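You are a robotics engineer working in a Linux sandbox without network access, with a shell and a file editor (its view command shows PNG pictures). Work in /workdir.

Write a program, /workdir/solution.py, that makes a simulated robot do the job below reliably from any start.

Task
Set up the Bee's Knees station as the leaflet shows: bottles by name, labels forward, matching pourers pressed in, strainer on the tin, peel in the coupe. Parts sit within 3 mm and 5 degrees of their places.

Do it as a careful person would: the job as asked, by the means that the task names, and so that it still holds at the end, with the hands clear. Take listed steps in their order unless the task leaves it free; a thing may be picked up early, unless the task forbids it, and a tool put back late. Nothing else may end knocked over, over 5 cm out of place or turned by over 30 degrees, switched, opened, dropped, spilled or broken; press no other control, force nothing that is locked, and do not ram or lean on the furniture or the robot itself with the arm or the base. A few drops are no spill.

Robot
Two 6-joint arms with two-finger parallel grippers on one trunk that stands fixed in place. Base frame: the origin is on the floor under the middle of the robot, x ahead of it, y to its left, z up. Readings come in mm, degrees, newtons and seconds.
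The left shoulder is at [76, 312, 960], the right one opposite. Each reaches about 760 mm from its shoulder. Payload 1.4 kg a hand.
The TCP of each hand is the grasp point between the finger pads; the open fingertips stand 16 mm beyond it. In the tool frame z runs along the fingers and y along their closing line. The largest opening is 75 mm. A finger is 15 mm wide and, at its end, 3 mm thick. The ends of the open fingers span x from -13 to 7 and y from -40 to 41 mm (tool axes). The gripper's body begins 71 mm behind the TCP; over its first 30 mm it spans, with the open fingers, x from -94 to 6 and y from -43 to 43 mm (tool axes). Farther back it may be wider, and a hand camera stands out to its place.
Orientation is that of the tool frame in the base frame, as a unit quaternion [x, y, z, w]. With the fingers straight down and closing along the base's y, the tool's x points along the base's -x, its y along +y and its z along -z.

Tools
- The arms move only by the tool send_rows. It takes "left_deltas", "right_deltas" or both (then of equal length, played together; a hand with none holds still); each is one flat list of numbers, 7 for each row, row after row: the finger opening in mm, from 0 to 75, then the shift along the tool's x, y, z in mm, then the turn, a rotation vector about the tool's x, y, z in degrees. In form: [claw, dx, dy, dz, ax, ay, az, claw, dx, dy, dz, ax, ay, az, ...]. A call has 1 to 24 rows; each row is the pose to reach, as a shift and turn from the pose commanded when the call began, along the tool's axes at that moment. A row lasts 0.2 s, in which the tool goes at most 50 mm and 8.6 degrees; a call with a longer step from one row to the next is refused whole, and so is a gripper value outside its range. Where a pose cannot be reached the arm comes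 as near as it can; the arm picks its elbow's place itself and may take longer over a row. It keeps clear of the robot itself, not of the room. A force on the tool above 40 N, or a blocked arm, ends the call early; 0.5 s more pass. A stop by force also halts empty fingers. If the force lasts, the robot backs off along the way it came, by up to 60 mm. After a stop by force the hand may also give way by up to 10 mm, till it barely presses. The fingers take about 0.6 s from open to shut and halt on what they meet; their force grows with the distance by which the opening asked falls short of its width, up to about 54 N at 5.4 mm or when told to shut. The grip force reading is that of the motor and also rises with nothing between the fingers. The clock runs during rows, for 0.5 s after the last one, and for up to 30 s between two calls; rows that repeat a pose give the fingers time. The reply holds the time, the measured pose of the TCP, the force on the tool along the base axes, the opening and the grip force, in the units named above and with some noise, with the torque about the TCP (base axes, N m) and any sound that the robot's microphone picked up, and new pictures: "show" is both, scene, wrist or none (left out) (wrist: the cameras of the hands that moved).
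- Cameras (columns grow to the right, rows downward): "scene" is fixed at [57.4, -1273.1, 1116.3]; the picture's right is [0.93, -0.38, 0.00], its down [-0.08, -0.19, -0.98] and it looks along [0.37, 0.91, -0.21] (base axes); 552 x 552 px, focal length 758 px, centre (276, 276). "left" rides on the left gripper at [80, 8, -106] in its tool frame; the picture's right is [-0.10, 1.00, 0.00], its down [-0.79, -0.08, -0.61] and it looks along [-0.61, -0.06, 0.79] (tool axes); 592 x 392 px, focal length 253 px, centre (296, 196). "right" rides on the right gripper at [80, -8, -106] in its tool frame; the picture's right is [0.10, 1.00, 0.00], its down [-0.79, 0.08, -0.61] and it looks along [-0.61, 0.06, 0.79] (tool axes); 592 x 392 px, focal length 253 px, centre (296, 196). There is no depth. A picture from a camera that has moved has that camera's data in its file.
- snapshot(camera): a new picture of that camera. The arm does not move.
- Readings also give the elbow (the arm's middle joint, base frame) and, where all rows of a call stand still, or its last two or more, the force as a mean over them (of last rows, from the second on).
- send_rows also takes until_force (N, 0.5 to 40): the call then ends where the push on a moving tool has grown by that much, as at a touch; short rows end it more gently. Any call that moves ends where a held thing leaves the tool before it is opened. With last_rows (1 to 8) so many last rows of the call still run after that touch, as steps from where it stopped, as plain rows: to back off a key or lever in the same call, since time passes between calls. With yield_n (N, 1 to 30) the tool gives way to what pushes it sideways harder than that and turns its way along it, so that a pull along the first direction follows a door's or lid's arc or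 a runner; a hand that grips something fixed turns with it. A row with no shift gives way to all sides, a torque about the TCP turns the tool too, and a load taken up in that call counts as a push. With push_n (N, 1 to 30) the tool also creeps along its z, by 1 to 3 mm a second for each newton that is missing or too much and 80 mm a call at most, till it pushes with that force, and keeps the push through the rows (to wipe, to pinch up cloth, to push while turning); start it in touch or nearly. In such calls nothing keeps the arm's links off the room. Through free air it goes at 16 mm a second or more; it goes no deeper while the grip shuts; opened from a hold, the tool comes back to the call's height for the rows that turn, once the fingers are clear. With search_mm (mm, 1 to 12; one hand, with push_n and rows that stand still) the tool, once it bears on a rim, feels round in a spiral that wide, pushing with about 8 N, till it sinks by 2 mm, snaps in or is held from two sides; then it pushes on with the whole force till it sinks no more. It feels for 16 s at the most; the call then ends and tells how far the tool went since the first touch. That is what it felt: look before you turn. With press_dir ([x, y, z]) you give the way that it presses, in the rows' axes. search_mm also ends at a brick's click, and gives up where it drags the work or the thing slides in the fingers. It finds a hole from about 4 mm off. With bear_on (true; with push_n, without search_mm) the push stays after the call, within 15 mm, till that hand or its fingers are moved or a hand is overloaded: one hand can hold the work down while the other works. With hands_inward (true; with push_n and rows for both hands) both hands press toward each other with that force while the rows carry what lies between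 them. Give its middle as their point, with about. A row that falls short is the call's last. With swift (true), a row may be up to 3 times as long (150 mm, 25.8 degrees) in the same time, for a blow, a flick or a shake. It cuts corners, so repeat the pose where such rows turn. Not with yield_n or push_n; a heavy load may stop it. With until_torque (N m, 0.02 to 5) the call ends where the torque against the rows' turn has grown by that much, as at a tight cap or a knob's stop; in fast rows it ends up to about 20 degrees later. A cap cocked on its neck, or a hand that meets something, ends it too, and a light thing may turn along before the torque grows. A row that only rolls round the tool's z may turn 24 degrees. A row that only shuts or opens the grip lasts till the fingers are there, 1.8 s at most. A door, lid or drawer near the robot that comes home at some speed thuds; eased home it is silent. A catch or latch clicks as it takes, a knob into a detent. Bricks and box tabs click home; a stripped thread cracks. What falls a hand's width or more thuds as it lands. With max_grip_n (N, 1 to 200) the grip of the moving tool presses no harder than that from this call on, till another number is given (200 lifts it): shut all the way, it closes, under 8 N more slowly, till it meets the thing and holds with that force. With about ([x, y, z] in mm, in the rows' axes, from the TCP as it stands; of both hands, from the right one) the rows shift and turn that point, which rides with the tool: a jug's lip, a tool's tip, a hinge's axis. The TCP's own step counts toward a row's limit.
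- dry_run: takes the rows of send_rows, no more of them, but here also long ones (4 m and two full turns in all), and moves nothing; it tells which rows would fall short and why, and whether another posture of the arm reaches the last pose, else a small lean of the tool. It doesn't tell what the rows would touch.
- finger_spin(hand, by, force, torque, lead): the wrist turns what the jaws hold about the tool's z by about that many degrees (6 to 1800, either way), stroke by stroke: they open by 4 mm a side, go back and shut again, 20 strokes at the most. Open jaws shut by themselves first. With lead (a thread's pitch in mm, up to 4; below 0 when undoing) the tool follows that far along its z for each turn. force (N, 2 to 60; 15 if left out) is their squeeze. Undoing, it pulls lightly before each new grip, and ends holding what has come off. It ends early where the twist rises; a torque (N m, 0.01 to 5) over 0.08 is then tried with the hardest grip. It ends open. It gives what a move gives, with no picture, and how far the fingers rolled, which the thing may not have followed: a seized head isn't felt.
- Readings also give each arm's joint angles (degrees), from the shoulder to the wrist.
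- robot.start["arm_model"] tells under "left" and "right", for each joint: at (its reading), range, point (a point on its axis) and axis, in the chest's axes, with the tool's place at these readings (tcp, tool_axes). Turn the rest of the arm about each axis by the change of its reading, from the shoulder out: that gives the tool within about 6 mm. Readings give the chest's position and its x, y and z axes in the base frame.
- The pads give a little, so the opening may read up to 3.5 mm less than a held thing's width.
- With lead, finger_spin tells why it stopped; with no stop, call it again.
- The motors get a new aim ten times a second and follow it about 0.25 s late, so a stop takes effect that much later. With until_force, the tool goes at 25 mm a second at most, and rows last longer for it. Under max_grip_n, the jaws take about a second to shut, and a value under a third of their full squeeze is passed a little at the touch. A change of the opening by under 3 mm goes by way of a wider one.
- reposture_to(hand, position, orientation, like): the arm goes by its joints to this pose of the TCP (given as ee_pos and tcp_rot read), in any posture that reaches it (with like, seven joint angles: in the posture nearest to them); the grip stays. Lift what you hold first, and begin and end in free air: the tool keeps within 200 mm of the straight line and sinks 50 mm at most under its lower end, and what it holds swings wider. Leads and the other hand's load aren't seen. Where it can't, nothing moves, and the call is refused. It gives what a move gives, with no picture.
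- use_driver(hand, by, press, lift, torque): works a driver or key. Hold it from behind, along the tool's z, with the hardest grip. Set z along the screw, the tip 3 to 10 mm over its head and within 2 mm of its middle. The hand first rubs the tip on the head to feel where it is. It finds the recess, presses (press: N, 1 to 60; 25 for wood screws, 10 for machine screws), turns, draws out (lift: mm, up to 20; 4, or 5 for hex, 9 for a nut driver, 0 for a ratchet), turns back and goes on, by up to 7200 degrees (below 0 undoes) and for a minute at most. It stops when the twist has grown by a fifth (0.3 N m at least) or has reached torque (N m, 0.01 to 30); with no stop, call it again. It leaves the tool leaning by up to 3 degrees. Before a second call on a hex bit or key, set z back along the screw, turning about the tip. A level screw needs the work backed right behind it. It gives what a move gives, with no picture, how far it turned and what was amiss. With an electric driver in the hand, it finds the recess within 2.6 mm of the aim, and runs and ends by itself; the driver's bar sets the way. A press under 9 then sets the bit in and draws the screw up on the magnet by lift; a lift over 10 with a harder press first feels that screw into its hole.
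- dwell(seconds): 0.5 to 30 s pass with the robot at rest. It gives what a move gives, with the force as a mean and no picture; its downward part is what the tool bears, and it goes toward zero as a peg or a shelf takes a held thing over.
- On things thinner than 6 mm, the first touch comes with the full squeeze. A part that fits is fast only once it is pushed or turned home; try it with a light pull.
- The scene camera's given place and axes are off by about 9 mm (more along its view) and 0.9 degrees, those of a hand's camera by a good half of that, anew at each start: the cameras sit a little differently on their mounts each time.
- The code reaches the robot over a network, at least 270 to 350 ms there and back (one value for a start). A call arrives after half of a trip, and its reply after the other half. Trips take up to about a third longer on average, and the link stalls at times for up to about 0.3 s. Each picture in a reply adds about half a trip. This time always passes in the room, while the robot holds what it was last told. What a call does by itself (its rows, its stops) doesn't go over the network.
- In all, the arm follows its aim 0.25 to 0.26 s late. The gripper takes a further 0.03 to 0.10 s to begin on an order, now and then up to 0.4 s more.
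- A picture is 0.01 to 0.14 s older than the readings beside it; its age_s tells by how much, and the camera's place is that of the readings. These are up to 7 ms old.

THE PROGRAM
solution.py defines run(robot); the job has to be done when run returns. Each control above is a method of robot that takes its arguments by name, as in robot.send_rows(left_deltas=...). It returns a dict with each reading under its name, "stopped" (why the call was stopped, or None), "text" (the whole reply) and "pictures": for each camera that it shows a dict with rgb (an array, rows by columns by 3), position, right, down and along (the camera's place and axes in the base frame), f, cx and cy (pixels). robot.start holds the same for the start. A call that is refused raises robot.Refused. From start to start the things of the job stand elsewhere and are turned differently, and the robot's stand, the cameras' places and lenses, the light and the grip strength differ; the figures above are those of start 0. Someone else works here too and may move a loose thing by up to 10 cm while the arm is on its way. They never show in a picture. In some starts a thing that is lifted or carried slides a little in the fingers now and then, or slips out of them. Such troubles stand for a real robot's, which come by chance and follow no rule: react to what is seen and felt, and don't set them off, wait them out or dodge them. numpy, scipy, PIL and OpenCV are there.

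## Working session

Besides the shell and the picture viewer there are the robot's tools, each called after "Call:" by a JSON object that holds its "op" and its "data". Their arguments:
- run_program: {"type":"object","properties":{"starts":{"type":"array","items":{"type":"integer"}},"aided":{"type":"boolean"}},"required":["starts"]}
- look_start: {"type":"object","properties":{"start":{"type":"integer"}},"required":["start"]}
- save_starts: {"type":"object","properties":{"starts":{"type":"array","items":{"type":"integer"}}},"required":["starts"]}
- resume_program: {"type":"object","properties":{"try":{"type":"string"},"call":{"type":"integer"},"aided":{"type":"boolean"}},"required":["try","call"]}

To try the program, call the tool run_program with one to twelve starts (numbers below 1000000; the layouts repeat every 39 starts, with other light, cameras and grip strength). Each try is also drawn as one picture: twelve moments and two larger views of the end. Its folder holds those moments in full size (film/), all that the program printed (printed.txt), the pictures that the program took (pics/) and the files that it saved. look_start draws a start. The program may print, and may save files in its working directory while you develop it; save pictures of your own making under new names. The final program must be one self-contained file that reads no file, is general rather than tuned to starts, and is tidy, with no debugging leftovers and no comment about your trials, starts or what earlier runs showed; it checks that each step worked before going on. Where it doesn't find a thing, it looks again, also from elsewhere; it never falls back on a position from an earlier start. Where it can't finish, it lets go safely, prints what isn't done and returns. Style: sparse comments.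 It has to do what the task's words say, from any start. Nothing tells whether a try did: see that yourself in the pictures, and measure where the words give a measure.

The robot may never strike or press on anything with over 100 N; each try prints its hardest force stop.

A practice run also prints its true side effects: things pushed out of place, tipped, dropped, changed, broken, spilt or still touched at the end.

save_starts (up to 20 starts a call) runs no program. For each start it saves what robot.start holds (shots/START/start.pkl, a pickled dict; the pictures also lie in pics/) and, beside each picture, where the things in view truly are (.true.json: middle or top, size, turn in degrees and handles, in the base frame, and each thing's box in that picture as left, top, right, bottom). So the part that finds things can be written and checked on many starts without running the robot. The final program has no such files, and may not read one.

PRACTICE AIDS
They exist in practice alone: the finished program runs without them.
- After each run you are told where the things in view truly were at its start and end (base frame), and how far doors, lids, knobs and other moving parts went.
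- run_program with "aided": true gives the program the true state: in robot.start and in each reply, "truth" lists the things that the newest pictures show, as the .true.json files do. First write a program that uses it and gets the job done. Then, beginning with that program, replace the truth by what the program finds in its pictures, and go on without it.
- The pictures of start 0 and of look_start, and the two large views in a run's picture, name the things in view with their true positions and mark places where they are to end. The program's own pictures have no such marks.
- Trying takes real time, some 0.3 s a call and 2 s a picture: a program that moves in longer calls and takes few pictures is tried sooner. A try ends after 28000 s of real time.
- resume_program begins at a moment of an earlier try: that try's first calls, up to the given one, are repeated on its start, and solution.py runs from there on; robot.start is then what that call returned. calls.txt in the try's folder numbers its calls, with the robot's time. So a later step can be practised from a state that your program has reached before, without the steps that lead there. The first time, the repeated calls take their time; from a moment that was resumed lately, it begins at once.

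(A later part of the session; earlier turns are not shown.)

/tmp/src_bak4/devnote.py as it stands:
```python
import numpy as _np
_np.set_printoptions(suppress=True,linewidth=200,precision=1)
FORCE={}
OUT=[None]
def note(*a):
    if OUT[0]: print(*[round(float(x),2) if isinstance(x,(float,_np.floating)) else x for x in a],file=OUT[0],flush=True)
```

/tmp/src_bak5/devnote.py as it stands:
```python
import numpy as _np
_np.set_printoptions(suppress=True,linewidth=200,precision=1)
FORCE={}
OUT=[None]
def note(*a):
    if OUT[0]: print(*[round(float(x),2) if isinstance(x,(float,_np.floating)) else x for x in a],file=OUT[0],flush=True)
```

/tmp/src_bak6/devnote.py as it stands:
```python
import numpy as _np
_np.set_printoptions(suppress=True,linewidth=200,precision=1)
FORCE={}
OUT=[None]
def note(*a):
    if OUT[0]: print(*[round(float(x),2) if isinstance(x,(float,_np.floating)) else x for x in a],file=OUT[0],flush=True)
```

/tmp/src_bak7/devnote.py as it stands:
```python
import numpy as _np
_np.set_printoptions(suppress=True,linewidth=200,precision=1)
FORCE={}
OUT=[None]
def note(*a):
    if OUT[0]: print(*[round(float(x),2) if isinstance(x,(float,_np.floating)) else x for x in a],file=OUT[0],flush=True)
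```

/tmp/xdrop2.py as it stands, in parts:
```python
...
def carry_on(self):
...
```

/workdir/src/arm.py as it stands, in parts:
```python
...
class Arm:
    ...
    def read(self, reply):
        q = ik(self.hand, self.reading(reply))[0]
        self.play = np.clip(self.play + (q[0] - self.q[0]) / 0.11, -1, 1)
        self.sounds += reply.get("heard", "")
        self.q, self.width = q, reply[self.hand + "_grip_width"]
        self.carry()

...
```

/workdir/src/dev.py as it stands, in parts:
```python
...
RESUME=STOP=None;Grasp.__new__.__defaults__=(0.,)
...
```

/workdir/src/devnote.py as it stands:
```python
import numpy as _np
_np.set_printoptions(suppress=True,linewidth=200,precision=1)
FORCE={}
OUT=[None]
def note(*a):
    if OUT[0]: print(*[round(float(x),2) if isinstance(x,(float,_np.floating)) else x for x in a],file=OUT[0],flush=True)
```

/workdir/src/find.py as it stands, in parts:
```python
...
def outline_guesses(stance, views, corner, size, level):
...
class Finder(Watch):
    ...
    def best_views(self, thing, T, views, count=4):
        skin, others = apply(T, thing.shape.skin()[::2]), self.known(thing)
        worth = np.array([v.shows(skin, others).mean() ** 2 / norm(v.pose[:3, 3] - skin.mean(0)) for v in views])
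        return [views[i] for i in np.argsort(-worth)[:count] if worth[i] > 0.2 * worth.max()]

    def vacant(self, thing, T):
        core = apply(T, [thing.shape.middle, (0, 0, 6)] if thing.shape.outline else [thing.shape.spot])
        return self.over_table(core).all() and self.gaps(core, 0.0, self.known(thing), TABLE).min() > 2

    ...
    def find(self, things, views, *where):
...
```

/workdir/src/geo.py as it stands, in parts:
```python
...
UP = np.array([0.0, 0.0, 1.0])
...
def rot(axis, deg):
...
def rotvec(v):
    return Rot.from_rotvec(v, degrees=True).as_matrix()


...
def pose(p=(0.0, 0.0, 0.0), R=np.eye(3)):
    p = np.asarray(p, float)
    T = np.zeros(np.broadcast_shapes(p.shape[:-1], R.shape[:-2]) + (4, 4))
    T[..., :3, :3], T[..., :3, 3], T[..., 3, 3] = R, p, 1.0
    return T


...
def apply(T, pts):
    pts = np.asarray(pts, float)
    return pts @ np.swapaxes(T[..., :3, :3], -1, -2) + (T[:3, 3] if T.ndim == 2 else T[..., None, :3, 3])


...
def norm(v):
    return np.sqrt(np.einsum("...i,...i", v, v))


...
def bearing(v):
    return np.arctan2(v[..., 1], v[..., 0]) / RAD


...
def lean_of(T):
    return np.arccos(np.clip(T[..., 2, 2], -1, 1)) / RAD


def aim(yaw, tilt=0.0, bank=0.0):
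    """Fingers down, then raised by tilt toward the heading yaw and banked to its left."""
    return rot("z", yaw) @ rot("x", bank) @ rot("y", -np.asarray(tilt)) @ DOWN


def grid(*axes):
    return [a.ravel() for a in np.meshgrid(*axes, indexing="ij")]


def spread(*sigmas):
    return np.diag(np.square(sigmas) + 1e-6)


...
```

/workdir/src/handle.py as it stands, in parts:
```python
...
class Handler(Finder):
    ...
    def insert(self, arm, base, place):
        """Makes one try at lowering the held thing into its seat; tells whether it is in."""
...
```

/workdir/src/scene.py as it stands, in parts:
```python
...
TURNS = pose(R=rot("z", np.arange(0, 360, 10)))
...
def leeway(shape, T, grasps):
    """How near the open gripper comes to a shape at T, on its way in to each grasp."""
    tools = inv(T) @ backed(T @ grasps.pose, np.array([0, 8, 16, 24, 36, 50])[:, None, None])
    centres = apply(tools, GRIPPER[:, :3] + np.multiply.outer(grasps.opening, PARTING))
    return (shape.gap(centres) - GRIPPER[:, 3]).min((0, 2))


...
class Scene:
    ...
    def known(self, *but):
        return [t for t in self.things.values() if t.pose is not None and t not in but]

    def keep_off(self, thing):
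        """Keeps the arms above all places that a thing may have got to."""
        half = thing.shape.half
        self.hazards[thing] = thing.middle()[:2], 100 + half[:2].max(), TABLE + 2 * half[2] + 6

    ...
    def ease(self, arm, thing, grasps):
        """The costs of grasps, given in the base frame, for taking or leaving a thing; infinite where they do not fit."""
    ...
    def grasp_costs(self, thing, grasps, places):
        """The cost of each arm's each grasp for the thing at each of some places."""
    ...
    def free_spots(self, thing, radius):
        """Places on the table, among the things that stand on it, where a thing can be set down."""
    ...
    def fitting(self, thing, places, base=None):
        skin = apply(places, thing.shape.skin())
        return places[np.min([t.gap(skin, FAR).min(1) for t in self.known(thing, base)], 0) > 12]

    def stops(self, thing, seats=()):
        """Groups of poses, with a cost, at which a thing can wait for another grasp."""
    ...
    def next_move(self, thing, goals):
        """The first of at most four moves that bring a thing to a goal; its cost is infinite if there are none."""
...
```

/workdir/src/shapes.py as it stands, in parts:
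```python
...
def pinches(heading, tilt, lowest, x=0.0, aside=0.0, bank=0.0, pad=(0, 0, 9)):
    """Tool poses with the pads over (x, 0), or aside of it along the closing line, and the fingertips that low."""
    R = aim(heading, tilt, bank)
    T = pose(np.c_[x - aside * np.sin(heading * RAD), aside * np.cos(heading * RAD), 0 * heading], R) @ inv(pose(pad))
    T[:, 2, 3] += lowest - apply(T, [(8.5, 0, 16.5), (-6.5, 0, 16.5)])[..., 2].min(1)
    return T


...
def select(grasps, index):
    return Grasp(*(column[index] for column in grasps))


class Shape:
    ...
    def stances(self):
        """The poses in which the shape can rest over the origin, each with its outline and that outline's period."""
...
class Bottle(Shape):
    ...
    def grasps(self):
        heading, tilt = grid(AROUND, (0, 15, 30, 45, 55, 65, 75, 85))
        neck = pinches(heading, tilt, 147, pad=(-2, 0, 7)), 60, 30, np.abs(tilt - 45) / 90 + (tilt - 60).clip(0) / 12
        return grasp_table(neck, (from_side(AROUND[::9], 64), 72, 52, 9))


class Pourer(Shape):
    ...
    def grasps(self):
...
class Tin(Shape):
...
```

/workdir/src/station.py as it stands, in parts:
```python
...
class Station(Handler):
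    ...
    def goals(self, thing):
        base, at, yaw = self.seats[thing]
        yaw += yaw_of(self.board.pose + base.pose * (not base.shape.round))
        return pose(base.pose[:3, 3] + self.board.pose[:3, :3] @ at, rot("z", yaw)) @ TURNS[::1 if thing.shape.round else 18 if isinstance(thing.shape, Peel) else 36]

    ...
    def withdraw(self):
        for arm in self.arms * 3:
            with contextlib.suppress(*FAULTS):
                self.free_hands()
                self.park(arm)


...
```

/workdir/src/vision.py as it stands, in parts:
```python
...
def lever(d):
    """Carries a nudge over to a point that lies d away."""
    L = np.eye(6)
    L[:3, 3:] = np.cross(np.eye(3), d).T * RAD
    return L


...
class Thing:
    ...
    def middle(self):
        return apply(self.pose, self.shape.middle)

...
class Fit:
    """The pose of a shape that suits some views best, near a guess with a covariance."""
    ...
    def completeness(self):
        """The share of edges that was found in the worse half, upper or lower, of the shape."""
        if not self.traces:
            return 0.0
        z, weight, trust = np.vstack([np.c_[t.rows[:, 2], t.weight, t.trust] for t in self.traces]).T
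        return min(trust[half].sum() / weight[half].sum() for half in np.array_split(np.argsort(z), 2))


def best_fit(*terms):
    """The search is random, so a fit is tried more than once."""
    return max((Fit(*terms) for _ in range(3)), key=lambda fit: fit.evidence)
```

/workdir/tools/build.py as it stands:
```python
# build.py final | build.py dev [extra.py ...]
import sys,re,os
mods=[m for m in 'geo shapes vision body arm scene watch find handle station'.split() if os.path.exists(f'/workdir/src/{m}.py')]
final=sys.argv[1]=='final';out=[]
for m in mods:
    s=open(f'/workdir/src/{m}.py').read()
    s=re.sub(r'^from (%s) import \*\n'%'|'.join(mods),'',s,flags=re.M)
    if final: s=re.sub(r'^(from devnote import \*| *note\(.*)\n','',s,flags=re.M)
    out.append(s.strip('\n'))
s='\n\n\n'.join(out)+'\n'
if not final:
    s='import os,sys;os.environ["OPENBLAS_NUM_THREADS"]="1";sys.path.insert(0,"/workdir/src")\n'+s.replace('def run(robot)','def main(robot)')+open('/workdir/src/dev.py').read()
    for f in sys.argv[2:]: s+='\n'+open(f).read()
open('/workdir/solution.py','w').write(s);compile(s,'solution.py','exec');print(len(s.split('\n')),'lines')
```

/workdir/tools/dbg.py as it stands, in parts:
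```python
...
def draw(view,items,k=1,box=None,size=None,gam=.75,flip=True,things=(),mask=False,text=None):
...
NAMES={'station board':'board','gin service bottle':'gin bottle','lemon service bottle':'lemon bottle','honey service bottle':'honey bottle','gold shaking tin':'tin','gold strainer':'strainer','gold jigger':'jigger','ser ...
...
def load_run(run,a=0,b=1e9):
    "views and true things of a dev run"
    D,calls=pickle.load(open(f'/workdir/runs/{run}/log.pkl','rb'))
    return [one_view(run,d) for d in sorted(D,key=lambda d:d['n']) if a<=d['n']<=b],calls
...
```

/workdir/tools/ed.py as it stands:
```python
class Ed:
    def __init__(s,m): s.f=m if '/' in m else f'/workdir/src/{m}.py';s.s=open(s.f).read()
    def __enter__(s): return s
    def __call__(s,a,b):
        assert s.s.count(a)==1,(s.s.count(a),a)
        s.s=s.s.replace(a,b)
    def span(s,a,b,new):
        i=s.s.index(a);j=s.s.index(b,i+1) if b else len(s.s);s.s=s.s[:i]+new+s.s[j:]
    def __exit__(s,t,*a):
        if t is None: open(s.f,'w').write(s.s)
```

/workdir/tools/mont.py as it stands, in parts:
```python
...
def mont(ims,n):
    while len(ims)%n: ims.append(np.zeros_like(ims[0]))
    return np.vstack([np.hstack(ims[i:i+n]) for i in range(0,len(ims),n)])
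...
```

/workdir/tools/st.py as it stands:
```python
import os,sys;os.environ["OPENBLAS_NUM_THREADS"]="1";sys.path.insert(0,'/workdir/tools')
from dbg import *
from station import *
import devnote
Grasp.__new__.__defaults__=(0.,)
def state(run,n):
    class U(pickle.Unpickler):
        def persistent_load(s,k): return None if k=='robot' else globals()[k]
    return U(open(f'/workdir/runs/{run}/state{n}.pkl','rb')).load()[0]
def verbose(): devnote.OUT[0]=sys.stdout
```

View /workdir/v/a.png

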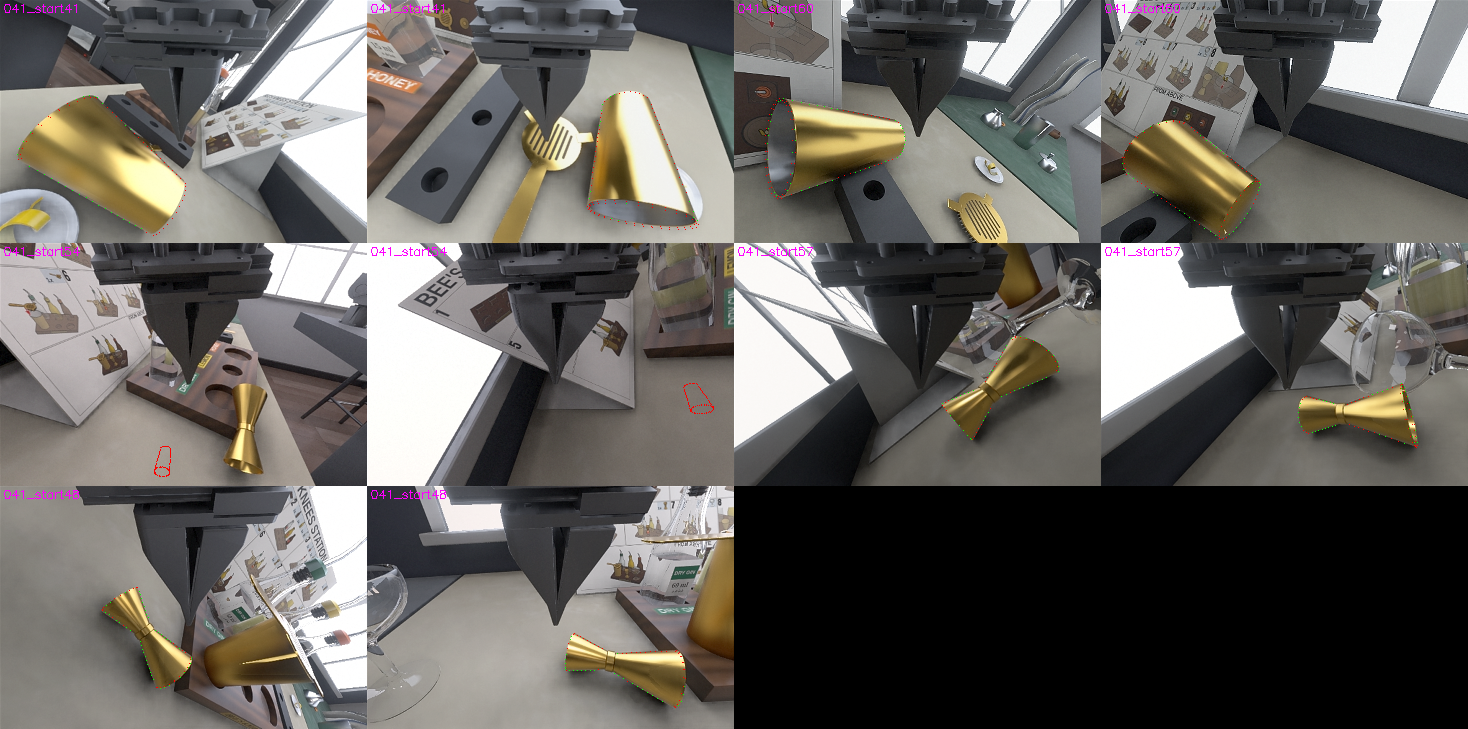

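```bash
cd /workdir; cat /tmp/xdrop2.py; cat > /tmp/t15.py <<'E'
import sys,glob,re;sys.path.insert(0,'/workdir/tools')
from st import *
verbose()
for run,name in (('041_start41','tin'),('041_start60','tin'),('041_start57','jigger'),('041_start48','jigger')):
    n=int(re.findall(r'END (\d+)',open(f'runs/{run}/notes.txt').read())[-1]);s=state(run,n);t=s.things[name];t.shape=type(t.shape)()
    g=t.shape.grasps();c=s.grasp_costs(t,g,t.pose[None]).reshape(2,-1);lw=leeway(t.shape,t.pose,g)
    print(run,'axis',t.pose[:3,2],'hazards',[h.name for h in s.hazards])
    for w in np.unique(g.width):
        k=g.width==w;e=np.array([s.ease(a,t,select(g,k)._replace(pose=t.pose@g.pose[k])) for a in s.arms])
        print('   width',w,'n',k.sum(),'ease ok',(e<np.inf).sum(1),'leeway ok',(lw[k]>1.5).sum(),'both',(c[:,k]<np.inf).sum(1),'tilts',np.unique(np.round(180-np.array([lean_of(p) for p in g.pose[k&(c.min(0)<np.inf)]]))))
    s.next_move(t,s.goals(t))
E
python /tmp/t15.py; grep -n "gripped\|MOVE\|TROUBLE\|REPLY" runs/041_start48/notes.txt | tail -24 | cut -c1-150
```

```text
DROPPED=set()
_travel=Arm.travel
def travel(self,nodes):
    if self.held and self.held.name not in DROPPED and self.held.name in ('tin','jigger','coupe','peel'):
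        DROPPED.add(self.held.name)
        tips=links(self.hand,from_chart(nodes[:2]))[-1][:,:3,3];u=min(RNG.uniform(20,70)/norm(tips[1]-tips[0]),.9);k=0
        _travel(self,np.vstack([nodes[:k+1],nodes[k]+(u-k)*(nodes[k+1]-nodes[k])]))
        note('LETGO',self.held.name,self.held.pose[:3,3],'board',apply(inv(LIVE[0].board.pose),self.held.pose[:3,3]))
        self.set_claw(self.grasp.opening);self.set_claw(0.);self.set_claw(0.)
        raise Trouble('still held')
    _travel(self,nodes)
Arm.travel=travel
def carry_on(self):
    while len(self.done)<6: self.bring(self.next_thing())
    for t in list(self.seats):
        if t in self.done: continue
        if self.seats[t][0] is not self.board and self.seats[t][0] not in self.done: continue
        try: self.bring(t);note('RESULT ok',t.name)
        except Trouble as e:
            note('RESULT FAILED',t.name,e)
            if not isinstance(e,Lost): break
            self.hazards.pop(t,None);t.doubt=-99;t.pose=raised(t.pose,-700)
Station.carry_on=carry_on
041_start41 axis [-1.   -0.04  0.09] hazards []
   width 4.0 n 360 ease ok [0 0] leeway ok 184 both [0 0] tilts []
   width 60.0 n 108 ease ok [0 0] leeway ok 34 both [0 0] tilts []
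   width 64.0 n 396 ease ok [ 0 13] leeway ok 90 both [ 0 10] tilts [70. 80.]
   width 69.0 n 108 ease ok [0 0] leeway ok 13 both [0 0] tilts []
 plan tin cost inf inf inf
041_start60 axis [-0.02  0.99  0.14] hazards []
   width 4.0 n 360 ease ok [0 0] leeway ok 201 both [0 0] tilts []
   width 60.0 n 108 ease ok [0 1] leeway ok 31 both [0 1] tilts [120.]
   width 64.0 n 396 ease ok [0 0] leeway ok 91 both [0 0] tilts []
   width 69.0 n 108 ease ok [0 0] leeway ok 11 both [0 0] tilts []
 plan tin cost inf inf inf
041_start57 axis [-1.   -0.06  0.03] hazards []
   width 21.0 n 396 ease ok [0 0] leeway ok 197 both [0 0] tilts []
   width 46.0 n 216 ease ok [0 0] leeway ok 154 both [0 0] tilts []
 plan jigger cost inf inf 0.54
041_start48 axis [-0.44 -0.9   0.03] hazards []
   width 21.0 n 396 ease ok [12  0] leeway ok 197 both [12  0] tilts [100. 110.]
   width 46.0 n 216 ease ok [0 0] leeway ok 154 both [0 0] tilts []
 plan jigger cost 24.17 15.38 8.8
1395:MOVE jigger left [-8.7  1.5 34. ] 80.0 to [430.8 211.6 764. ] 178.0
1406: gripped 28.2 21.0
1407:TROUBLE the fingers missed the jigger
1419:MOVE jigger left [-7.9 -2.9 31. ] 70.0 to [417.7 208.2 764. ] -102.29
1430: gripped 32.6 21.0
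1431:TROUBLE the fingers missed the jigger
1443:MOVE jigger left [-8.7  1.5 34. ] 80.0 to [429.8 211.6 764. ] 177.02
1454: gripped 28.4 21.0
1455:TROUBLE the fingers missed the jigger
1467:MOVE jigger left [-7.9 -2.9 31. ] 70.0 to [417.6 207.9 764. ] -102.66
1478: gripped 32.3 21.0
1479:TROUBLE the fingers missed the jigger
1491:MOVE jigger left [-7.9  2.9 31. ] 70.0 to [417.6 207.8 764. ] -102.8
1502: gripped 34.8 21.0
1503:TROUBLE the fingers missed the jigger
1515:MOVE jigger left [-7.9 -2.9 31. ] 70.0 to [417.4 206.9 764. ] -103.86
1528: gripped 32.6 21.0
1529:TROUBLE the fingers missed the jigger
1541:MOVE jigger left [-7.9  2.9 31. ] 70.0 to [417.3 206.4 764. ] -104.49
1552: gripped 34.3 21.0
1553:TROUBLE the fingers missed the jigger
1565:MOVE jigger left [-7.9  2.9 31. ] 70.0 to [416.2 205.9 764. ] -105.23
1576: gripped 34.1 21.0
1577:TROUBLE the fingers missed the jigger
```

```bash
cd /workdir; cat > /tmp/e1.py <<'E'
import sys;sys.path.insert(0,'/workdir/tools')
from ed import Ed
with Ed('shapes') as e:
    e("    return pinches(*grid(headings, np.r_[-110:-69:10, 60:111:10]), z - 9.5)\n","    return pose(z * UP, aim(*grid(headings, np.r_[-110:-69:10, 60:111:10]))) @ pose((-1, 0, -9))\n")
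E
python /tmp/e1.py; grep -n "from_side" src/shapes.py; grep -n "def aim" -A6 src/geo.py; cat > /tmp/t16.py <<'E'
import sys,glob,re;sys.path.insert(0,'/workdir/tools')
from st import *
verbose()
for run,name in (('041_start41','tin'),('041_start60','tin')):
    n=int(re.findall(r'END (\d+)',open(f'runs/{run}/notes.txt').read())[-1]);s=state(run,n);t=s.things[name];t.shape=type(t.shape)()
    for o in s.known(): print(o.name,o.middle()[:2].round(),end='; ')
    g=t.shape.grasps();c=s.grasp_costs(t,g,t.pose[None])[0];e=s.grasp_costs(t,g,s.goals(t)).min(0)
    print(run)
    for p,cost in s.stops(t):
        th=s.grasp_costs(t,g,p);print(apply(p[0],t.shape.middle).round(),round(lean_of(p[0])),len(p),'places with any grasp',(th.min(1)<np.inf).sum(),'from start',((th+c).min(1)<np.inf).sum(),'to goal',((th+e).min(1)<np.inf).sum())
E
python /tmp/t16.py
```

```text
123:def from_side(headings, z):
287:        return grasp_table(neck, (from_side(AROUND[::9], 64), 72, 52, 9))
365:                           (from_side(AROUND, 45), 75, 64, 4), (pinches(*grid(AROUND, (120, 130, 140)), 20), 75, 60, 5))
384:        return grasp_table(rim, (from_side(AROUND, 40), 50, 21, 4))
406:        return grasp_table(rim, (from_side(AROUND, 36), 36, 9, 4))
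112:def aim(yaw, tilt=0.0, bank=0.0):
113-    """Fingers down, then raised by tilt toward the heading yaw and banked to its left."""
114-    return rot("z", yaw) @ rot("x", bank) @ rot("y", -np.asarray(tilt)) @ DOWN
115-
116-
117-def grid(*axes):
118-    return [a.ravel() for a in np.meshgrid(*axes, indexing="ij")]
board [511.   1.]; leaflet [742.   2.]; holder [ 512. -213.]; tin [ 521. -374.]; jigger [414. 238.]; strainer [ 478. -288.]; dish [ 503. -436.]; coupe [427. 328.]; gin bottle [565.  97.]; lemon bottle [567.   1.]; honey bottle [567. -94.]; green pourer [566.  99.]; yellow pourer [568.   2.]; orange pourer [568. -92.]; peel [ 501. -436.]; 041_start41
[562. 252. 778.] 90 18 places with any grasp 18 from start 0 to goal 4
[562. 252. 800.] 0 36 places with any grasp 36 from start 0 to goal 36
[ 682. -288.  800.] 0 36 places with any grasp 36 from start 0 to goal 36
[ 622. -348.  800.] 0 36 places with any grasp 36 from start 0 to goal 36
[502. 212. 800.] 0 36 places with any grasp 36 from start 0 to goal 36
board [440. -55.]; leaflet [ 679. -108.]; holder [ 441. -316.]; tin [ 566. -312.]; jigger [403. 175.]; strainer [ 388. -420.]; dish [ 462. -558.]; coupe [527. 269.]; gin bottle [493.  42.]; lemon bottle [496. -53.]; honey bottle [ 498. -149.]; green pourer [493.  43.]; yellow pourer [496. -51.]; orange pourer [ 499. -147.]; peel [ 460. -560.]; 041_start60
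[ 558. -430.  778.] 90 18 places with any grasp 18 from start 8 to goal 4
[ 558. -430.  800.] 0 36 places with any grasp 36 from start 0 to goal 36
[638. 190. 800.] 0 36 places with any grasp 36 from start 0 to goal 36
[ 618. -390.  800.] 0 36 places with any grasp 36 from start 0 to goal 36
[498. 170. 800.] 0 36 places with any grasp 36 from start 0 to goal 36
```

```bash
cd /workdir; cat > /tmp/e1.py <<'E'
import sys;sys.path.insert(0,'/workdir/tools')
from ed import Ed
with Ed('scene') as e:
    e('''        seats = [(T, None, 6.0 * isinstance(shape, Pourer)) for T in self.free_spots(thing, shape.half[1])] + list(seats)
''','''        spots = self.free_spots(thing, shape.half[1])
        seats = [(T, None, 6.0 * isinstance(shape, Pourer)) for T in spots] + list(seats)
''')
    e("groups = [(T @ TURNS[::2] @ lying, 0.0) for T in self.free_spots(thing, shape.half[2])[:6]]","groups = [(self.fitting(thing, T @ TURNS[::2] @ lying), 0.0) for T in spots[:8]]")
    e("useful = (grasps.cost < 3.5) | (start.min(0) < np.inf)\n","useful = (grasps.cost < 3.5) | (start.min(0) < np.inf) | (thing.shape.topples and lean_of(thing.pose) > 20)\n")
E
python /tmp/e1.py; time python /tmp/t15.py; sed -n 248,288p src/shapes.py; cat src/body.py | sed -n 1,50p
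```

```text
041_start41 axis [-1.   -0.04  0.09] hazards []
   width 4.0 n 360 ease ok [0 0] leeway ok 184 both [0 0] tilts []
   width 60.0 n 108 ease ok [0 0] leeway ok 34 both [0 0] tilts []
   width 64.0 n 396 ease ok [ 0 13] leeway ok 85 both [ 0 10] tilts [70. 80.]
   width 69.0 n 108 ease ok [0 0] leeway ok 13 both [0 0] tilts []
 plan tin cost 15.02 5.47 9.55
041_start60 axis [-0.02  0.99  0.14] hazards []
   width 4.0 n 360 ease ok [0 0] leeway ok 201 both [0 0] tilts []
   width 60.0 n 108 ease ok [0 1] leeway ok 31 both [0 1] tilts [120.]
   width 64.0 n 396 ease ok [0 0] leeway ok 81 both [0 0] tilts []
   width 69.0 n 108 ease ok [0 0] leeway ok 11 both [0 0] tilts []
 plan tin cost 32.85 15.5 17.35
041_start57 axis [-1.   -0.06  0.03] hazards []
   width 21.0 n 396 ease ok [0 0] leeway ok 203 both [0 0] tilts []
   width 46.0 n 216 ease ok [0 0] leeway ok 154 both [0 0] tilts []
 plan jigger cost inf inf 0.54
041_start48 axis [-0.44 -0.9   0.03] hazards []
   width 21.0 n 396 ease ok [12  0] leeway ok 202 both [12  0] tilts [100. 110.]
   width 46.0 n 216 ease ok [0 0] leeway ok 154 both [0 0] tilts []
 plan jigger cost 23.56 14.99 8.57
class Bottle(Shape):
    bounds = ((-27, -27, 0), (27, 27, 170))
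    topples, mass, squeeze = True, 0.4, 200
    HEIGHT, FACE = 170.0, 26.5
    LABEL = (17.1, 29.8, 55.3, 73.2)
    PROFILE = [(25.9, 0, 1.26), (25.9, 85, 1.26), (24.2, 97, 1.32), (20.9, 112, 1.57), (17.5, 125, 1.85),
               (15.3, 136, 2.0), (14.5, 146, 2.0), (14.5, 165, 2.0), (15.1, 167, 2.0), (15.1, 170, 2.0)]
    LIQUID = (23.9, 79.5)
    LIP = (13.4, 169.3, 1.4)
    outline, period, fronts = ring(*LIP[:2]), 90, [(0, -1, 0)]
    turned = Turned([(0, 0, 0)] + PROFILE + [(0, 170, 0)])

    def __init__(self, ink, liquid):
        """Takes the tints of the label's band and of the liquid. Faces holds the odds of each to bear the label."""
        super().__init__()
        self.ink, self.liquid, self.faces = np.array(ink), np.array(liquid), np.zeros(4)

    def edges(self, eye):
        rows = [contour(self.PROFILE, np.arange(8, 84, 5), eye),
                contour(self.PROFILE, np.arange(90, 162, 6), eye, weight=0.6),
                tube(ring(*self.LIP[:2], 20), eye, self.LIP[2], 0.8),
                crease(ring(*self.LIQUID, 32, p=1.25), eye, weight=0.4),
                crease(ring(25.0, 0.7, 32, p=1.25), eye, weight=0.4, facing=(0.1, 2))]
        if self.faces[0] > 0.5 and unit(eye - (0, -self.FACE, 52))[1] < -0.25:
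            a, low, mid, high = self.LABEL
            y, out = -self.FACE, (0, -1, 0)
            frame = strokes([(-a, y, low), (a, y, low), (a, y, high), (-a, y, high)], out, 4)
            band = strokes([(-a, y, mid), (a, y, mid)], out, 4, False)
            rows += [crease(frame, eye, weight=2.0), crease(band, eye, LIGHTER, 2.0)]
        return np.vstack(rows)

    def gap(self, p):
        x, y = np.abs(p[..., 0]) + 1e-6, np.abs(p[..., 1])
        n = np.interp(p[..., 2], (85, 130), (5, 2))
        return self.turned(np.stack([(x ** n + y ** n) ** (1 / n), 0 * x, p[..., 2]], -1))

    def grasps(self):
        heading, tilt = grid(AROUND, (0, 15, 30, 45, 55, 65, 75, 85))
        neck = pinches(heading, tilt, 147, pad=(-2, 0, 7)), 60, 30, np.abs(tilt - 45) / 90 + (tilt - 60).clip(0) / 12
        return grasp_table(neck, (from_side(AROUND[::9], 64), 72, 52, 9))

from vision import *
# ---------------------------------------------------------------- the robot's own body

FINGER = np.array([(x, r + 0.04 * max(-z, 0), z, r) for z, r, xs in (
    (15, 1.5, (7, 1, -5)), (9, 2, (6.5, -2, -10)), (1, 2.5, (6, -6, -16)), (-9, 3.5, (5, -10, -24)),
    (-21, 5.5, (3, -15, -33)), (-35, 8.5, (1, -21, -43)), (-53, 13, (-3, -27, -51, -75))) for x in xs])
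PALM = np.array([(x, y, -85, 23) for x in (-15, -44, -73) for y in (-25, 25)]
                + [(x, y, -68, 13) for x in (-6, -82) for y in (-58, -30, 0, 30, 58)]
                + [(-44, 0, z, 32) for z in (-115, -145, -175)]
                + [(x, 0, -123, 11) for x in (5, 30, 55)] + [(90, y, -119, 19) for y in (-8, 8)], float)
LIMBS = ((4, np.array([(x, 0, 0, 38) for x in (-25, 25)], float)),
         (3, np.array([(0, 0, 0, 42), (35, 0, -35, 36), (50, 0, -74, 42)], float)),
         (2, np.array([(x, 0, min(x, 60), 45) for x in (0, 50, 100, 150, 200)], float)),
         (1, np.array([(0, 0, z, 52) for z in (50, 100, 150, 200)], float)),
         (0, np.array([(5, 0, z, 62) for z in (-60, 0)], float)))
FINGER_HULL = np.array([(7, 0, 17), (7, 2, 17), (-7, 0, 16), (-7, 2.5, 16), (9, 22, -47), (9, 24, -66), (9, 3, -62),
                        (-20, 0, 1), (-90, 2, -53), (-90, 25, -53)], float)
PALM_HULL = np.stack(grid((-94, 7), (-76, 76), (-58, -101)), 1)
GRIPPER = np.vstack([np.stack([FINGER, FINGER * (1, -1, 1, 1)], 1).reshape(-1, 4), PALM])
PARTING = np.outer([0.5, -0.5] * len(FINGER) + [0] * len(PALM), (0, 1, 0))
FINGERS = 2 * len(FINGER)


def arm_spheres(hand, q, tool, width):
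    """Centres and radii of spheres that make up an arm, from the fingertips back."""
    frames = links(hand, q)
    centres = [apply(tool, GRIPPER[:, :3] + np.multiply.outer(width, PARTING))] + [apply(frames[k], s[:, :3]) for k, s in LIMBS]
    return np.concatenate(centres, -2), np.concatenate([GRIPPER[:, 3]] + [s[:, 3] for _, s in LIMBS])


def camera_pose(picture):
    U, _, V = np.linalg.svd(np.c_[picture["right"], picture["down"], picture["along"]])
    return pose(picture["position"], U @ V)


class Calibration:
    """A Kalman filter over the errors of both arms and the board's place, fed with sightings of the board.

    An arm's errors are the camera's mount, the joints' zeros, their flex and play, and the pose of its base."""
    MEAN = np.r_[[0] * 6, 0, 0.3, 0, 0.3, 0, 0, 0, 0.04, 0.07, 0.35, 1.3, 0, 0.35, 0.11, 0, 0, -1.5, 0, -1.0, 0]
    SIGMA = np.r_[4, 4, 9, [0.55] * 3, 0.6, 0.6, 0.8, 2, 1.8, 2.8, 0.001, 0.03, 0.06, 0.15, 0.4, 0.001,
                  0.4, 0.04, 8, 4, 4, 0.3, 0.4, 0.2]
    SCATTER = np.array([0.05, 0.03, 0.03, 0.06, 0.06, 0.06])
    BOARD = np.array([50.0, 50.0, 10.0])

    def __init__(self):
        n = len(self.MEAN)
        self.part = {"left": slice(0, n), "right": slice(n, 2 * n)}
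        self.x = np.r_[self.MEAN, self.MEAN, 0, 0, 0]
        self.forget()
real	0m9.915s
user	0m8.962s
sys	0m0.258s
```

```bash
cd /workdir; awk '/LETGO tin/,/RESULT FAILED tin/' runs/041_start54/notes.txt | grep -v "route\|look \|doubt" | cut -c1-120 | head -36; grep -n "LETGO" -A12 runs/041_start54/notes.txt | grep "look" | head -2;  awk '/LETGO jigger/,/RESULT FAILED jigger/' runs/041_start54/notes.txt | grep -v "route\|look \|doubt" | cut -c1-120 | head -20; cat /tmp/mk.py
```

```text
LETGO tin [ 664.9 -321.   807.7] board [279.  234.8  67.7]
TROUBLE the tin slipped out of the fingers
  refit tin 283.4 0.04 0.02 [-4.9 -1.3 -3.1 -0.2  1.5 -0. ] far 1.1
REFIND the tin is not where it was
  search tin [ 511.8 -360.8  739.8] 0.0 0.11 q 0.04 0.02 8.83 264.6 4
  search tin [ 508.5 -355.8  740.6] 0.0 0.08 q 0.05 0.04 11.02 317.2 4
  search tin [ 819.8 -249.   739.8] 0.0 0.13 q 0.06 0.03 20.45 323.2 4
  search tin [ 821.  -281.   739.8] -0.0 0.09 q 0.07 0.05 22.98 358.0 4
  search tin [ 818.6 -320.4  740.1] -0.0 0.15 q 0.06 0.04 24.44 376.0 4
  search tin [ 818.4 -333.6  740.3] 0.0 0.14 q 0.06 0.04 23.2 382.2 4
  search tin [ 624.5 -309.   767.3] 159.6 84.87 q 0.25 0.14 68.12 304.4 4
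  search tin [ 621.4 -308.9  767.8] 160.3 84.87 q 0.25 0.12 69.83 312.2 4
  search tin [ 623.6 -310.5  766.9] 155.4 84.7 q 0.22 0.11 57.44 291.0 4
  search tin [ 489.2 -306.   767.9] -26.44 85.38 q 0.08 0.07 19.97 288.5 4
  search tin [ 614.1 -230.3  767.8] -171.44 85.19 q 0.17 0.11 42.44 305.7 4
  search tin [ 485.3 -337.8  767.7] -15.6 85.14 q 0.09 0.08 22.38 314.2 4
  search tin [ 483.6 -347.5  764.4] 0.0 0.18 q 0.05 0.05 11.32 282.1 4
  search tin [ 483.1 -346.9  764.7] 0.0 0.05 q 0.06 0.06 17.43 356.4 4
  search tin [ 747.3 -237.8  763.6] 0.0 0.03 q 0.04 0.03 7.96 297.4 4
  search tin [ 483.2 -450.7  763.8] 0.0 0.1 q 0.03 0.03 4.52 191.8 3
  search tin [ 728.  -248.9  764.2] -0.0 0.11 q 0.04 0.03 12.24 352.2 4
  search tin [ 543.5 -198.3  764.9] 0.0 0.03 q 0.06 0.03 13.74 308.3 4
  search tin [ 613.8 -313.5  791.2] 160.69 85.11 q 0.17 0.14 42.85 284.8 4
  search tin [ 616.1 -317.   790.8] 159.3 84.99 q 0.13 0.11 29.11 344.0 4
  search tin [ 497.1 -322.1  791.2] -23.17 85.19 q 0.08 0.06 21.01 328.0 4
  search tin [ 651.  -280.6  791.8] 147.35 85.2 q 0.09 0.08 22.91 291.2 4
  search tin [ 702.4 -224.5  791. ] -136.98 85.15 q 0.09 0.05 23.94 357.2 4
  search tin [ 563.2 -252.   792.2] 58.86 85.12 q 0.09 0.09 26.28 334.4 4
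  search tin [ 497.6 -343.4  749.6] -0.0 0.1 q 0.06 0.05 15.95 303.7 4
  search tin [ 497.7 -342.4  749.7] -0.0 0.31 q 0.07 0.06 19.54 346.5 4
  search tin [ 742.1 -238.5  750.7] 0.0 0.13 q 0.05 0.02 15.73 320.9 4
  search tin [ 724.1 -246.4  750.8] 0.0 0.06 q 0.06 0.04 19.96 363.2 4
  search tin [ 806.4 -245.4  749.5] -0.0 0.18 q 0.08 0.06 28.44 351.9 4
  search tin [ 499.6 -328.9  750. ] 0.0 0.14 q 0.05 0.04 8.41 280.1 4
  search tin [ 622.  -315.9  778. ] 158.19 84.72 q 0.16 0.13 49.55 373.4 4
  search tin [ 624.8 -312.6  777.4] 162.96 84.93 q 0.14 0.13 42.64 375.2 4
942-951  look right board 0.0 0.0 0.0 [0. 0. 0. 0. 0. 0.]
945-954  look right board 21.7 0.41 1.2 [-0.7  0.4  0.3  0.   0.1  0.1]
LETGO jigger [442.2 217.9 791.2] board [-199.8  -98.    51.2]
TROUBLE the jigger slipped out of the fingers
  refit jigger 250.8 0.09 0.04 [ 3.  -2.8 -2.7 -0.  -0.6  0. ] far 1.08
REFIND the jigger is not where it was
  search jigger [463.2 172.7 739.9] -0.0 0.21 q 0.11 0.09 30.44 289.4 4
  search jigger [462.5 173.8 741. ] 0.0 0.16 q 0.07 0.07 16.96 316.4 4
  search jigger [541.4 156.6 740.1] -0.0 0.14 q 0.08 0.06 17.81 303.4 4
  search jigger [473.6 218.1 740.1] -0.0 0.11 q 0.07 0.07 15.58 274.4 4
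  search jigger [354.4 327.1 740.2] -0.0 0.1 q 0.05 0.03 9.45 177.6 4
  search jigger [423.9 220.7 740.4] -0.0 0.27 q 0.07 0.07 14.23 319.8 4
  search jigger [523.4 144.3 759.7] 5.9 87.95 q 0.17 0.15 34.85 257.4 4
  search jigger [617.5 148.4 758.9] -172.85 87.65 q 0.15 0.11 34.31 278.6 4
  search jigger [466.7 246.7 760.6] -87.23 87.88 q 0.11 0.09 22.22 264.5 4
  search jigger [410.5  23.4 759.9] 102.82 87.81 q 0.1 0.04 28.72 287.4 4
  search jigger [617.  129.7 760.2] 72.14 87.98 q 0.13 0.11 29.27 299.0 4
  search jigger [400.1  17.4 760.1] 94.34 88.02 q 0.12 0.03 25.72 262.1 4
  search jigger [402.2 352.5 763.9] -0.0 0.02 q 0.16 0.14 21.22 188.8 4
  search jigger [399.  348.8 763.8] 0.0 0.07 q 0.09 0.08 15.89 231.7 4
  search jigger [419.3 365.8 764.1] 0.0 0.1 q 0.09 0.05 15.36 231.0 4
  search jigger [453.3 403.2 764.1] -0.0 0.01 q 0.04 0.02 1.45 62.4 1
import sys;sys.path.insert(0,'/workdir/tools')
from dbg import *
cases=[]
for run,n,name,i,stop in (('038_start1',572,'coupe',0,'peel'),('038_start17',103,'tin',1,'strainer')):
    D,calls=pickle.load(open(f'/workdir/runs/{run}/log.pkl','rb'));d=[d for d in D if d['n']>n and d['held'][i]==name][0];h=('left','right')[i]
    k=next(c for c in calls if c[0]>d['n'] and c[2].get(h+'_deltas',[0])[0]>5)[0]+1
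    print(run,k,calls[k-1][3][h+'_grip_width'])
    cases.append(dict(state=(run,n),name=name,i=i,clock=calls[k-1][3]['clock'],stop=stop,hold=(inv(d['tools'][i])@d['est'][name]).tolist()));del D
s=open('/tmp/x.py').read().split('\n',1)[1].replace('st.carry_on()','st.bring(t)')
open('/tmp/x2.py','w').write(f'CASES={cases!r}\n'+s)
```

```bash
cd /workdir; cat > /tmp/t17.py <<'E'
import sys,glob,re;sys.path.insert(0,'/workdir/tools')
from st import *
run='041_start54';txt=open(f'runs/{run}/notes.txt').read();cp=int(re.findall(r'CHECKPOINT (\d+) tin',txt)[0])
s=state(run,cp);V=load_run(run,940,1030)[0];t=s.things['tin'];t.shape=Tin();print([v.n for v in V],V[-1].truth['gold shaking tin'])
t.pose=None
st=list(t.shape.stances())[1][0]
best=[]
for yaw in range(0,360,15):
    T=pose([626,-300,740],rot('z',yaw))@st;L=lever(T[:3,3]-apply(T,t.shape.middle))
    f=Fit(t.shape,T,L@spread(8,8,.7,.3,.3,8)@L.T,s.best_views(t,T,V),s.known(t));best.append(f)
best.sort(key=lambda f:-f.evidence)
for f in best[:4]: print(apply(f.pose,t.shape.middle),f.pose[:3,2],f.quality,f.completeness(),f.evidence)
f=best[0]
cv2.imwrite('v/a.png',mont([draw(v,[(t.shape,f.pose)],box='auto',size=330,text=str(v.n),things=s.known(t)) for v in s.best_views(t,f.pose,V,8)],4))
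E
python /tmp/t17.py
```

```text
[945, 951, 954, 959, 962, 967, 970, 973, 976, 979, 983, 986, 990, 994, 998, 1002, 1006, 1009, 1012, 1016, 1021, 1025, 1028] {'name': 'gold shaking tin', 'centre': [560.0, -291.0, 780.0], 'size': [76.0, 74.0, 120.0], 'yaw': -148.0, 'tilt': 76, 'foot_top_z': [721.0, 840.0], 'n': 1028}
[ 626.89 -284.12  772.79] [-0.97 -0.23  0.08] 0.07789532862161565 0.060589965707901254 24.47274210750958
[ 627.62 -306.4   772.22] [-0.94  0.33  0.09] 0.06787601495758776 0.04437452066863192 23.651231683709284
[ 624.95 -287.31  772.41] [0.76 0.64 0.08] 0.07096628632729557 0.06098601863440211 23.29640391945138
[ 615.78 -289.31  773.26] [ 0.99 -0.09  0.09] 0.09520421089819105 0.06342612627865114 21.70717328578659
```

View /workdir/v/a.png

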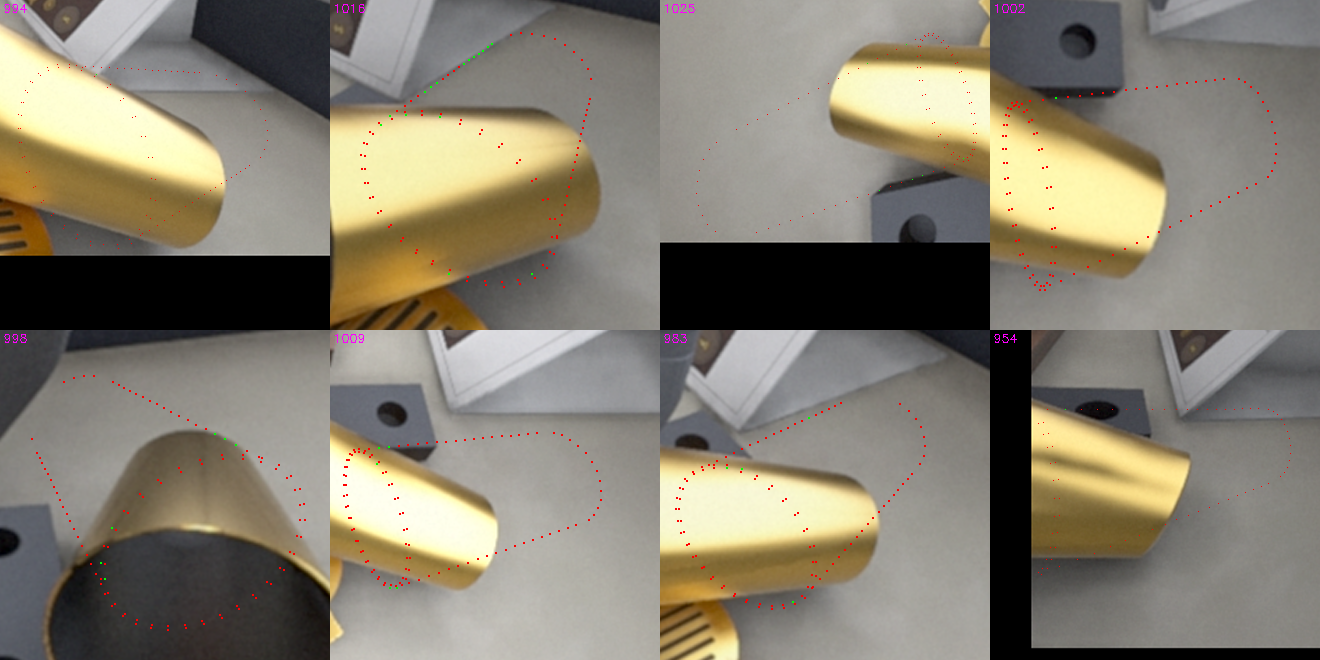

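```bash
cd /workdir; cat > /tmp/e1.py <<'E'
import sys;sys.path.insert(0,'/workdir/tools')
from ed import Ed
with Ed('find') as e:
    e.span('        if lean_of(guess) > 45:\n','        if shape.outline:\n','''        if lean_of(guess) > 45:
            middle = apply(guess, shape.middle)
            for T, pitch in itertools.product(pose(middle) @ TURNS[::18] @ pose(-middle) @ guess, (0, 10, -10)):
                # With a pitch, one end is propped on something.
                T = pose(middle + abs(pitch) * UP, rotvec(pitch * np.cross(T[:3, 2], UP))) @ pose(-middle) @ T
                L, sigmas = lever(T[:3, 3] - middle), (5, 5, 5) if pitch else (0.7, 0.3, 0.3)
                yield best_fit(shape, T, L @ spread(6, 6, *sigmas, 6) @ L.T, views, others)
            return
''')
E
python /tmp/e1.py; cat > /tmp/t18.py <<'E'
import sys,glob,re;sys.path.insert(0,'/workdir/tools')
from st import *
verbose()
run='041_start54';txt=open(f'runs/{run}/notes.txt').read()
for name in ('tin','jigger'):
    cp=int(re.findall(r'CHECKPOINT (\d+) '+name,txt)[0]);after=txt[txt.index('LETGO '+name):];after=after[after.index('REFIND'):]
    ns=[int(n) for n in re.findall(r'^(\d+)  look',after,re.M)[:10]]
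    s=state(run,cp);V=load_run(run,ns[0],ns[-1])[0];t=s.things[name];t.shape=type(t.shape)();tr=[v for k,v in V[-1].truth.items() if NAMES.get(k)==name][0];print(tr)
    s.keep_off(t);t.pose=None;s.close_views=lambda *a:[];s.nearest_arm=lambda p:None
    t0=time.time();s.find([t],V,np.array(tr['centre'])+(30,20,0),(190,190));print(time.time()-t0,t.pose is not None and t.middle())
E
python /tmp/t18.py | cut -c1-130
```

```text
{'name': 'gold shaking tin', 'centre': [560.0, -291.0, 780.0], 'size': [76.0, 74.0, 120.0], 'yaw': -148.0, 'tilt': 76, 'foot_top_z
  search tin [ 711.38 -248.82  739.77] 0.0 0.11 q 0.04 0.03 10.45 356.5 4
  search tin [ 711.09 -249.    739.76] 0.0 0.12 q 0.04 0.03 10.68 356.5 4
  search tin [ 550.6  -289.35  740.88] 0.0 0.14 q 0.15 0.08 32.98 308.9 4
  search tin [ 753.09 -223.36  740.08] 0.0 0.05 q 0.04 0.02 4.82 212.9 4
  search tin [ 472.27 -404.91  739.63] -0.0 0.09 q 0.06 0.05 12.46 282.6 4
  search tin [ 468.84 -462.63  740.11] -0.0 0.04 q 0.04 0.03 4.91 169.6 2
  search tin [ 620.4  -307.59  765.7 ] 161.25 75.41 q 0.46 0.31 145.45 326.4 4
1.6302049160003662 [ 564.57 -291.62  780.81]
{'name': 'gold jigger', 'centre': [438.0, 165.0, 775.0], 'size': [47.0, 47.0, 93.0], 'yaw': 11.0, 'tilt': 70, 'foot_top_z': [728.0
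  search jigger [548.3  373.08 740.04] -0.0 0.01 q 0.02 0.02 1.13 150.7 2
  search jigger [548.29 373.11 740.04] -0.0 0.01 q 0.02 0.02 1.14 150.7 2
  search jigger [476.47 165.38 739.92] 0.0 0.23 q 0.07 0.06 17.62 300.4 4
  search jigger [561.26 150.09 740.53] 0.0 0.13 q 0.08 0.06 19.24 298.2 4
  search jigger [636.29  79.09 739.43] -0.0 0.11 q 0.09 0.05 14.36 230.9 4
  search jigger [624.33  30.9  739.96] 0.0 0.03 q 0.1 0.07 11.47 155.6 4
  search jigger [540.86 145.83 771.57] -24.8 101.26 q 0.2 0.18 44.68 279.2 4
  search jigger [540.74 145.83 771.73] -24.39 101.75 q 0.21 0.18 44.95 276.5 4
  search jigger [660.25 203.44 751.98] -122.99 74.61 q 0.2 0.07 33.4 213.0 4
  search jigger [479.54 258.84 761.48] -92.27 75.68 q 0.1 0.07 23.52 282.2 4
  search jigger [653.64  96.75 762.77] 120.41 77.74 q 0.15 0.05 28.38 285.6 4
  search jigger [632.72  57.48 764.37] 78.25 78.17 q 0.19 0.18 33.34 258.8 4
6.537373781204224 False
```

```bash
cd /workdir; cat >> /tmp/t18.py <<'E'
c=np.array(tr['centre']);stn=list(t.shape.stances())[1]
for lv in (740,746,752,764):
    P=outline_guesses(stn,V,c[:2]-190,np.int32([152,152]),lv)
    print(lv,[(i,(apply(T,t.shape.middle)-c).round().tolist(),round(bearing(T[:3,2])),bool(s.vacant(t,T))) for i,T in enumerate(P) if norm(apply(T,t.shape.middle)-c)<40],[int(s.vacant(t,T)) for T in P[:20]])
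E
python /tmp/t18.py | tail -4
```

```text
740 [(0, [5.0, 0.0, -13.0], -96, False), (1, [8.0, 15.0, -13.0], 90, False), (4, [-2.0, -30.0, -13.0], -90, False)] [0, 0, 0, 0, 0, 0, 1, 1, 0, 0, 0, 0, 0, 0, 0, 1, 0, 0, 0, 0]
746 [(0, [5.0, 10.0, -7.0], 84, True), (3, [0.0, -17.0, -7.0], -90, True)] [1, 1, 1, 1, 1, 1, 0, 1, 1, 0, 1, 1, 1, 1, 1, 1, 1, 1, 1, 0]
752 [(0, [2.0, 7.0, -1.0], 90, True), (1, [0.0, -17.0, -1.0], -90, True)] [1, 1, 1, 1, 1, 1, 1, 1, 1, 1, 1, 1, 1, 1, 1, 1, 1, 1, 1, 0]
764 [(0, [0.0, 10.0, 11.0], 90, True)] [1, 1, 1, 1, 1, 1, 1, 1, 1, 1, 0, 1, 0, 1, 1, 1, 1, 1, 0, 1]
```

```bash
cd /workdir; cat > /tmp/e1.py <<'E'
import sys;sys.path.insert(0,'/workdir/tools')
from ed import Ed
with Ed('find') as e:
    e("core = apply(T, [thing.shape.middle, (0, 0, 6)] if thing.shape.outline else [thing.shape.spot])","core = apply(T, [thing.shape.middle] + [(0, 0, 6)] * int(lean_of(T) < 45) if thing.shape.outline else [thing.shape.spot])")
E
python /tmp/e1.py; python /tmp/t18.py | tail -8 | cut -c1-130; cat /tmp/xdrop.py
```

```text
  search jigger [636.29  79.09 739.43] -0.0 0.11 q 0.09 0.05 14.36 230.9 4
  search jigger [624.33  30.9  739.96] 0.0 0.03 q 0.1 0.07 11.47 155.6 4
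  search jigger [447.29 208.83 759.19] -92.15 70.29 q 0.51 0.48 112.6 265.4 4
1.5294973850250244 [442.63 165.3  774.87]
740 [(0, [5.0, 0.0, -13.0], -96, False), (1, [8.0, 15.0, -13.0], 90, True), (4, [-2.0, -30.0, -13.0], -90, False)] [0, 1, 0, 0, 0,
746 [(0, [5.0, 10.0, -7.0], 84, True), (3, [0.0, -17.0, -7.0], -90, True)] [1, 1, 1, 1, 1, 1, 0, 1, 1, 0, 1, 1, 1, 1, 1, 1, 1, 1, 
752 [(0, [2.0, 7.0, -1.0], 90, True), (1, [0.0, -17.0, -1.0], -90, True)] [1, 1, 1, 1, 1, 1, 1, 1, 1, 1, 1, 1, 1, 1, 1, 1, 1, 1, 1
764 [(0, [0.0, 10.0, 11.0], 90, True)] [1, 1, 1, 1, 1, 1, 1, 1, 1, 1, 0, 1, 0, 1, 1, 1, 1, 1, 0, 1]
DROPPED=set()
_travel=Arm.travel
def travel(self,nodes):
    if self.held and self.held.name not in DROPPED:
        DROPPED.add(self.held.name)
        u=RNG.uniform(0.02,0.9)**1.5*(len(nodes)-1);k=int(u)
        _travel(self,np.vstack([nodes[:k+1],nodes[k]+(u-k)*(nodes[k+1]-nodes[k])]))
        note('LETGO',self.held.name,self.held.pose[:3,3],'board',apply(inv(LIVE[0].board.pose),self.held.pose[:3,3]))
        self.set_claw(self.grasp.opening);self.set_claw(0.);self.set_claw(0.)
        raise Trouble('still held')
    _travel(self,nodes)
Arm.travel=travel
def carry_on(self):
    early=int(self.board.pose[1,3]*1000)%5<2
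    for t in list(self.seats):
        if early!=('bottle' in t.name or 'pourer' in t.name): continue
        if self.seats[t][0] is not self.board and self.seats[t][0] not in self.done: continue
        try: self.bring(t);note('RESULT ok',t.name)
        except Trouble as e:
            note('RESULT FAILED',t.name,e)
            if not isinstance(e,Lost): break
            self.hazards.pop(t,None);t.doubt=-99;t.pose=raised(t.pose,-700)
Station.carry_on=carry_on
```

```bash
cd /workdir; cat > tools/mkres.py <<'E'
# mkres.py run:n[:stop] ... -> /tmp/xr.py, which resumes from whichever checkpoint matches the clock
import sys,pickle
cases=[]
for a in sys.argv[1:]:
    run,n,*stop=a.split(':');n=int(n)
    D,calls=pickle.load(open(f'/workdir/runs/{run}/log.pkl','rb'));c=[c for c in calls if c[0]==n][0]
    cases.append((run,n,float(c[3]['clock']),stop[0] if stop else None));del D,calls
print(cases)
open('/tmp/xr.py','w').write(f'''CASES={cases!r}
_run=run
def run(robot):
    global RESUME,STOP
    c=min(CASES,key=lambda c:abs(c[2]-robot.start['clock']));RESUME,STOP=c[:2],c[3];_run(robot)
def after_resume(st):
    for t in st.things.values(): t.shunned=[]
    st.carry_on();st.withdraw()
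''')
E
python tools/mkres.py 041_start41:1231:strainer 041_start60:1629:strainer 041_start48:1698:coupe; python tools/build.py dev /tmp/xr.py
```

```text
[('041_start41', 1231, 2372.8, 'strainer'), ('041_start60', 1629, 2821.9, 'strainer'), ('041_start48', 1698, 3053.7, 'coupe')]
2358 lines
```

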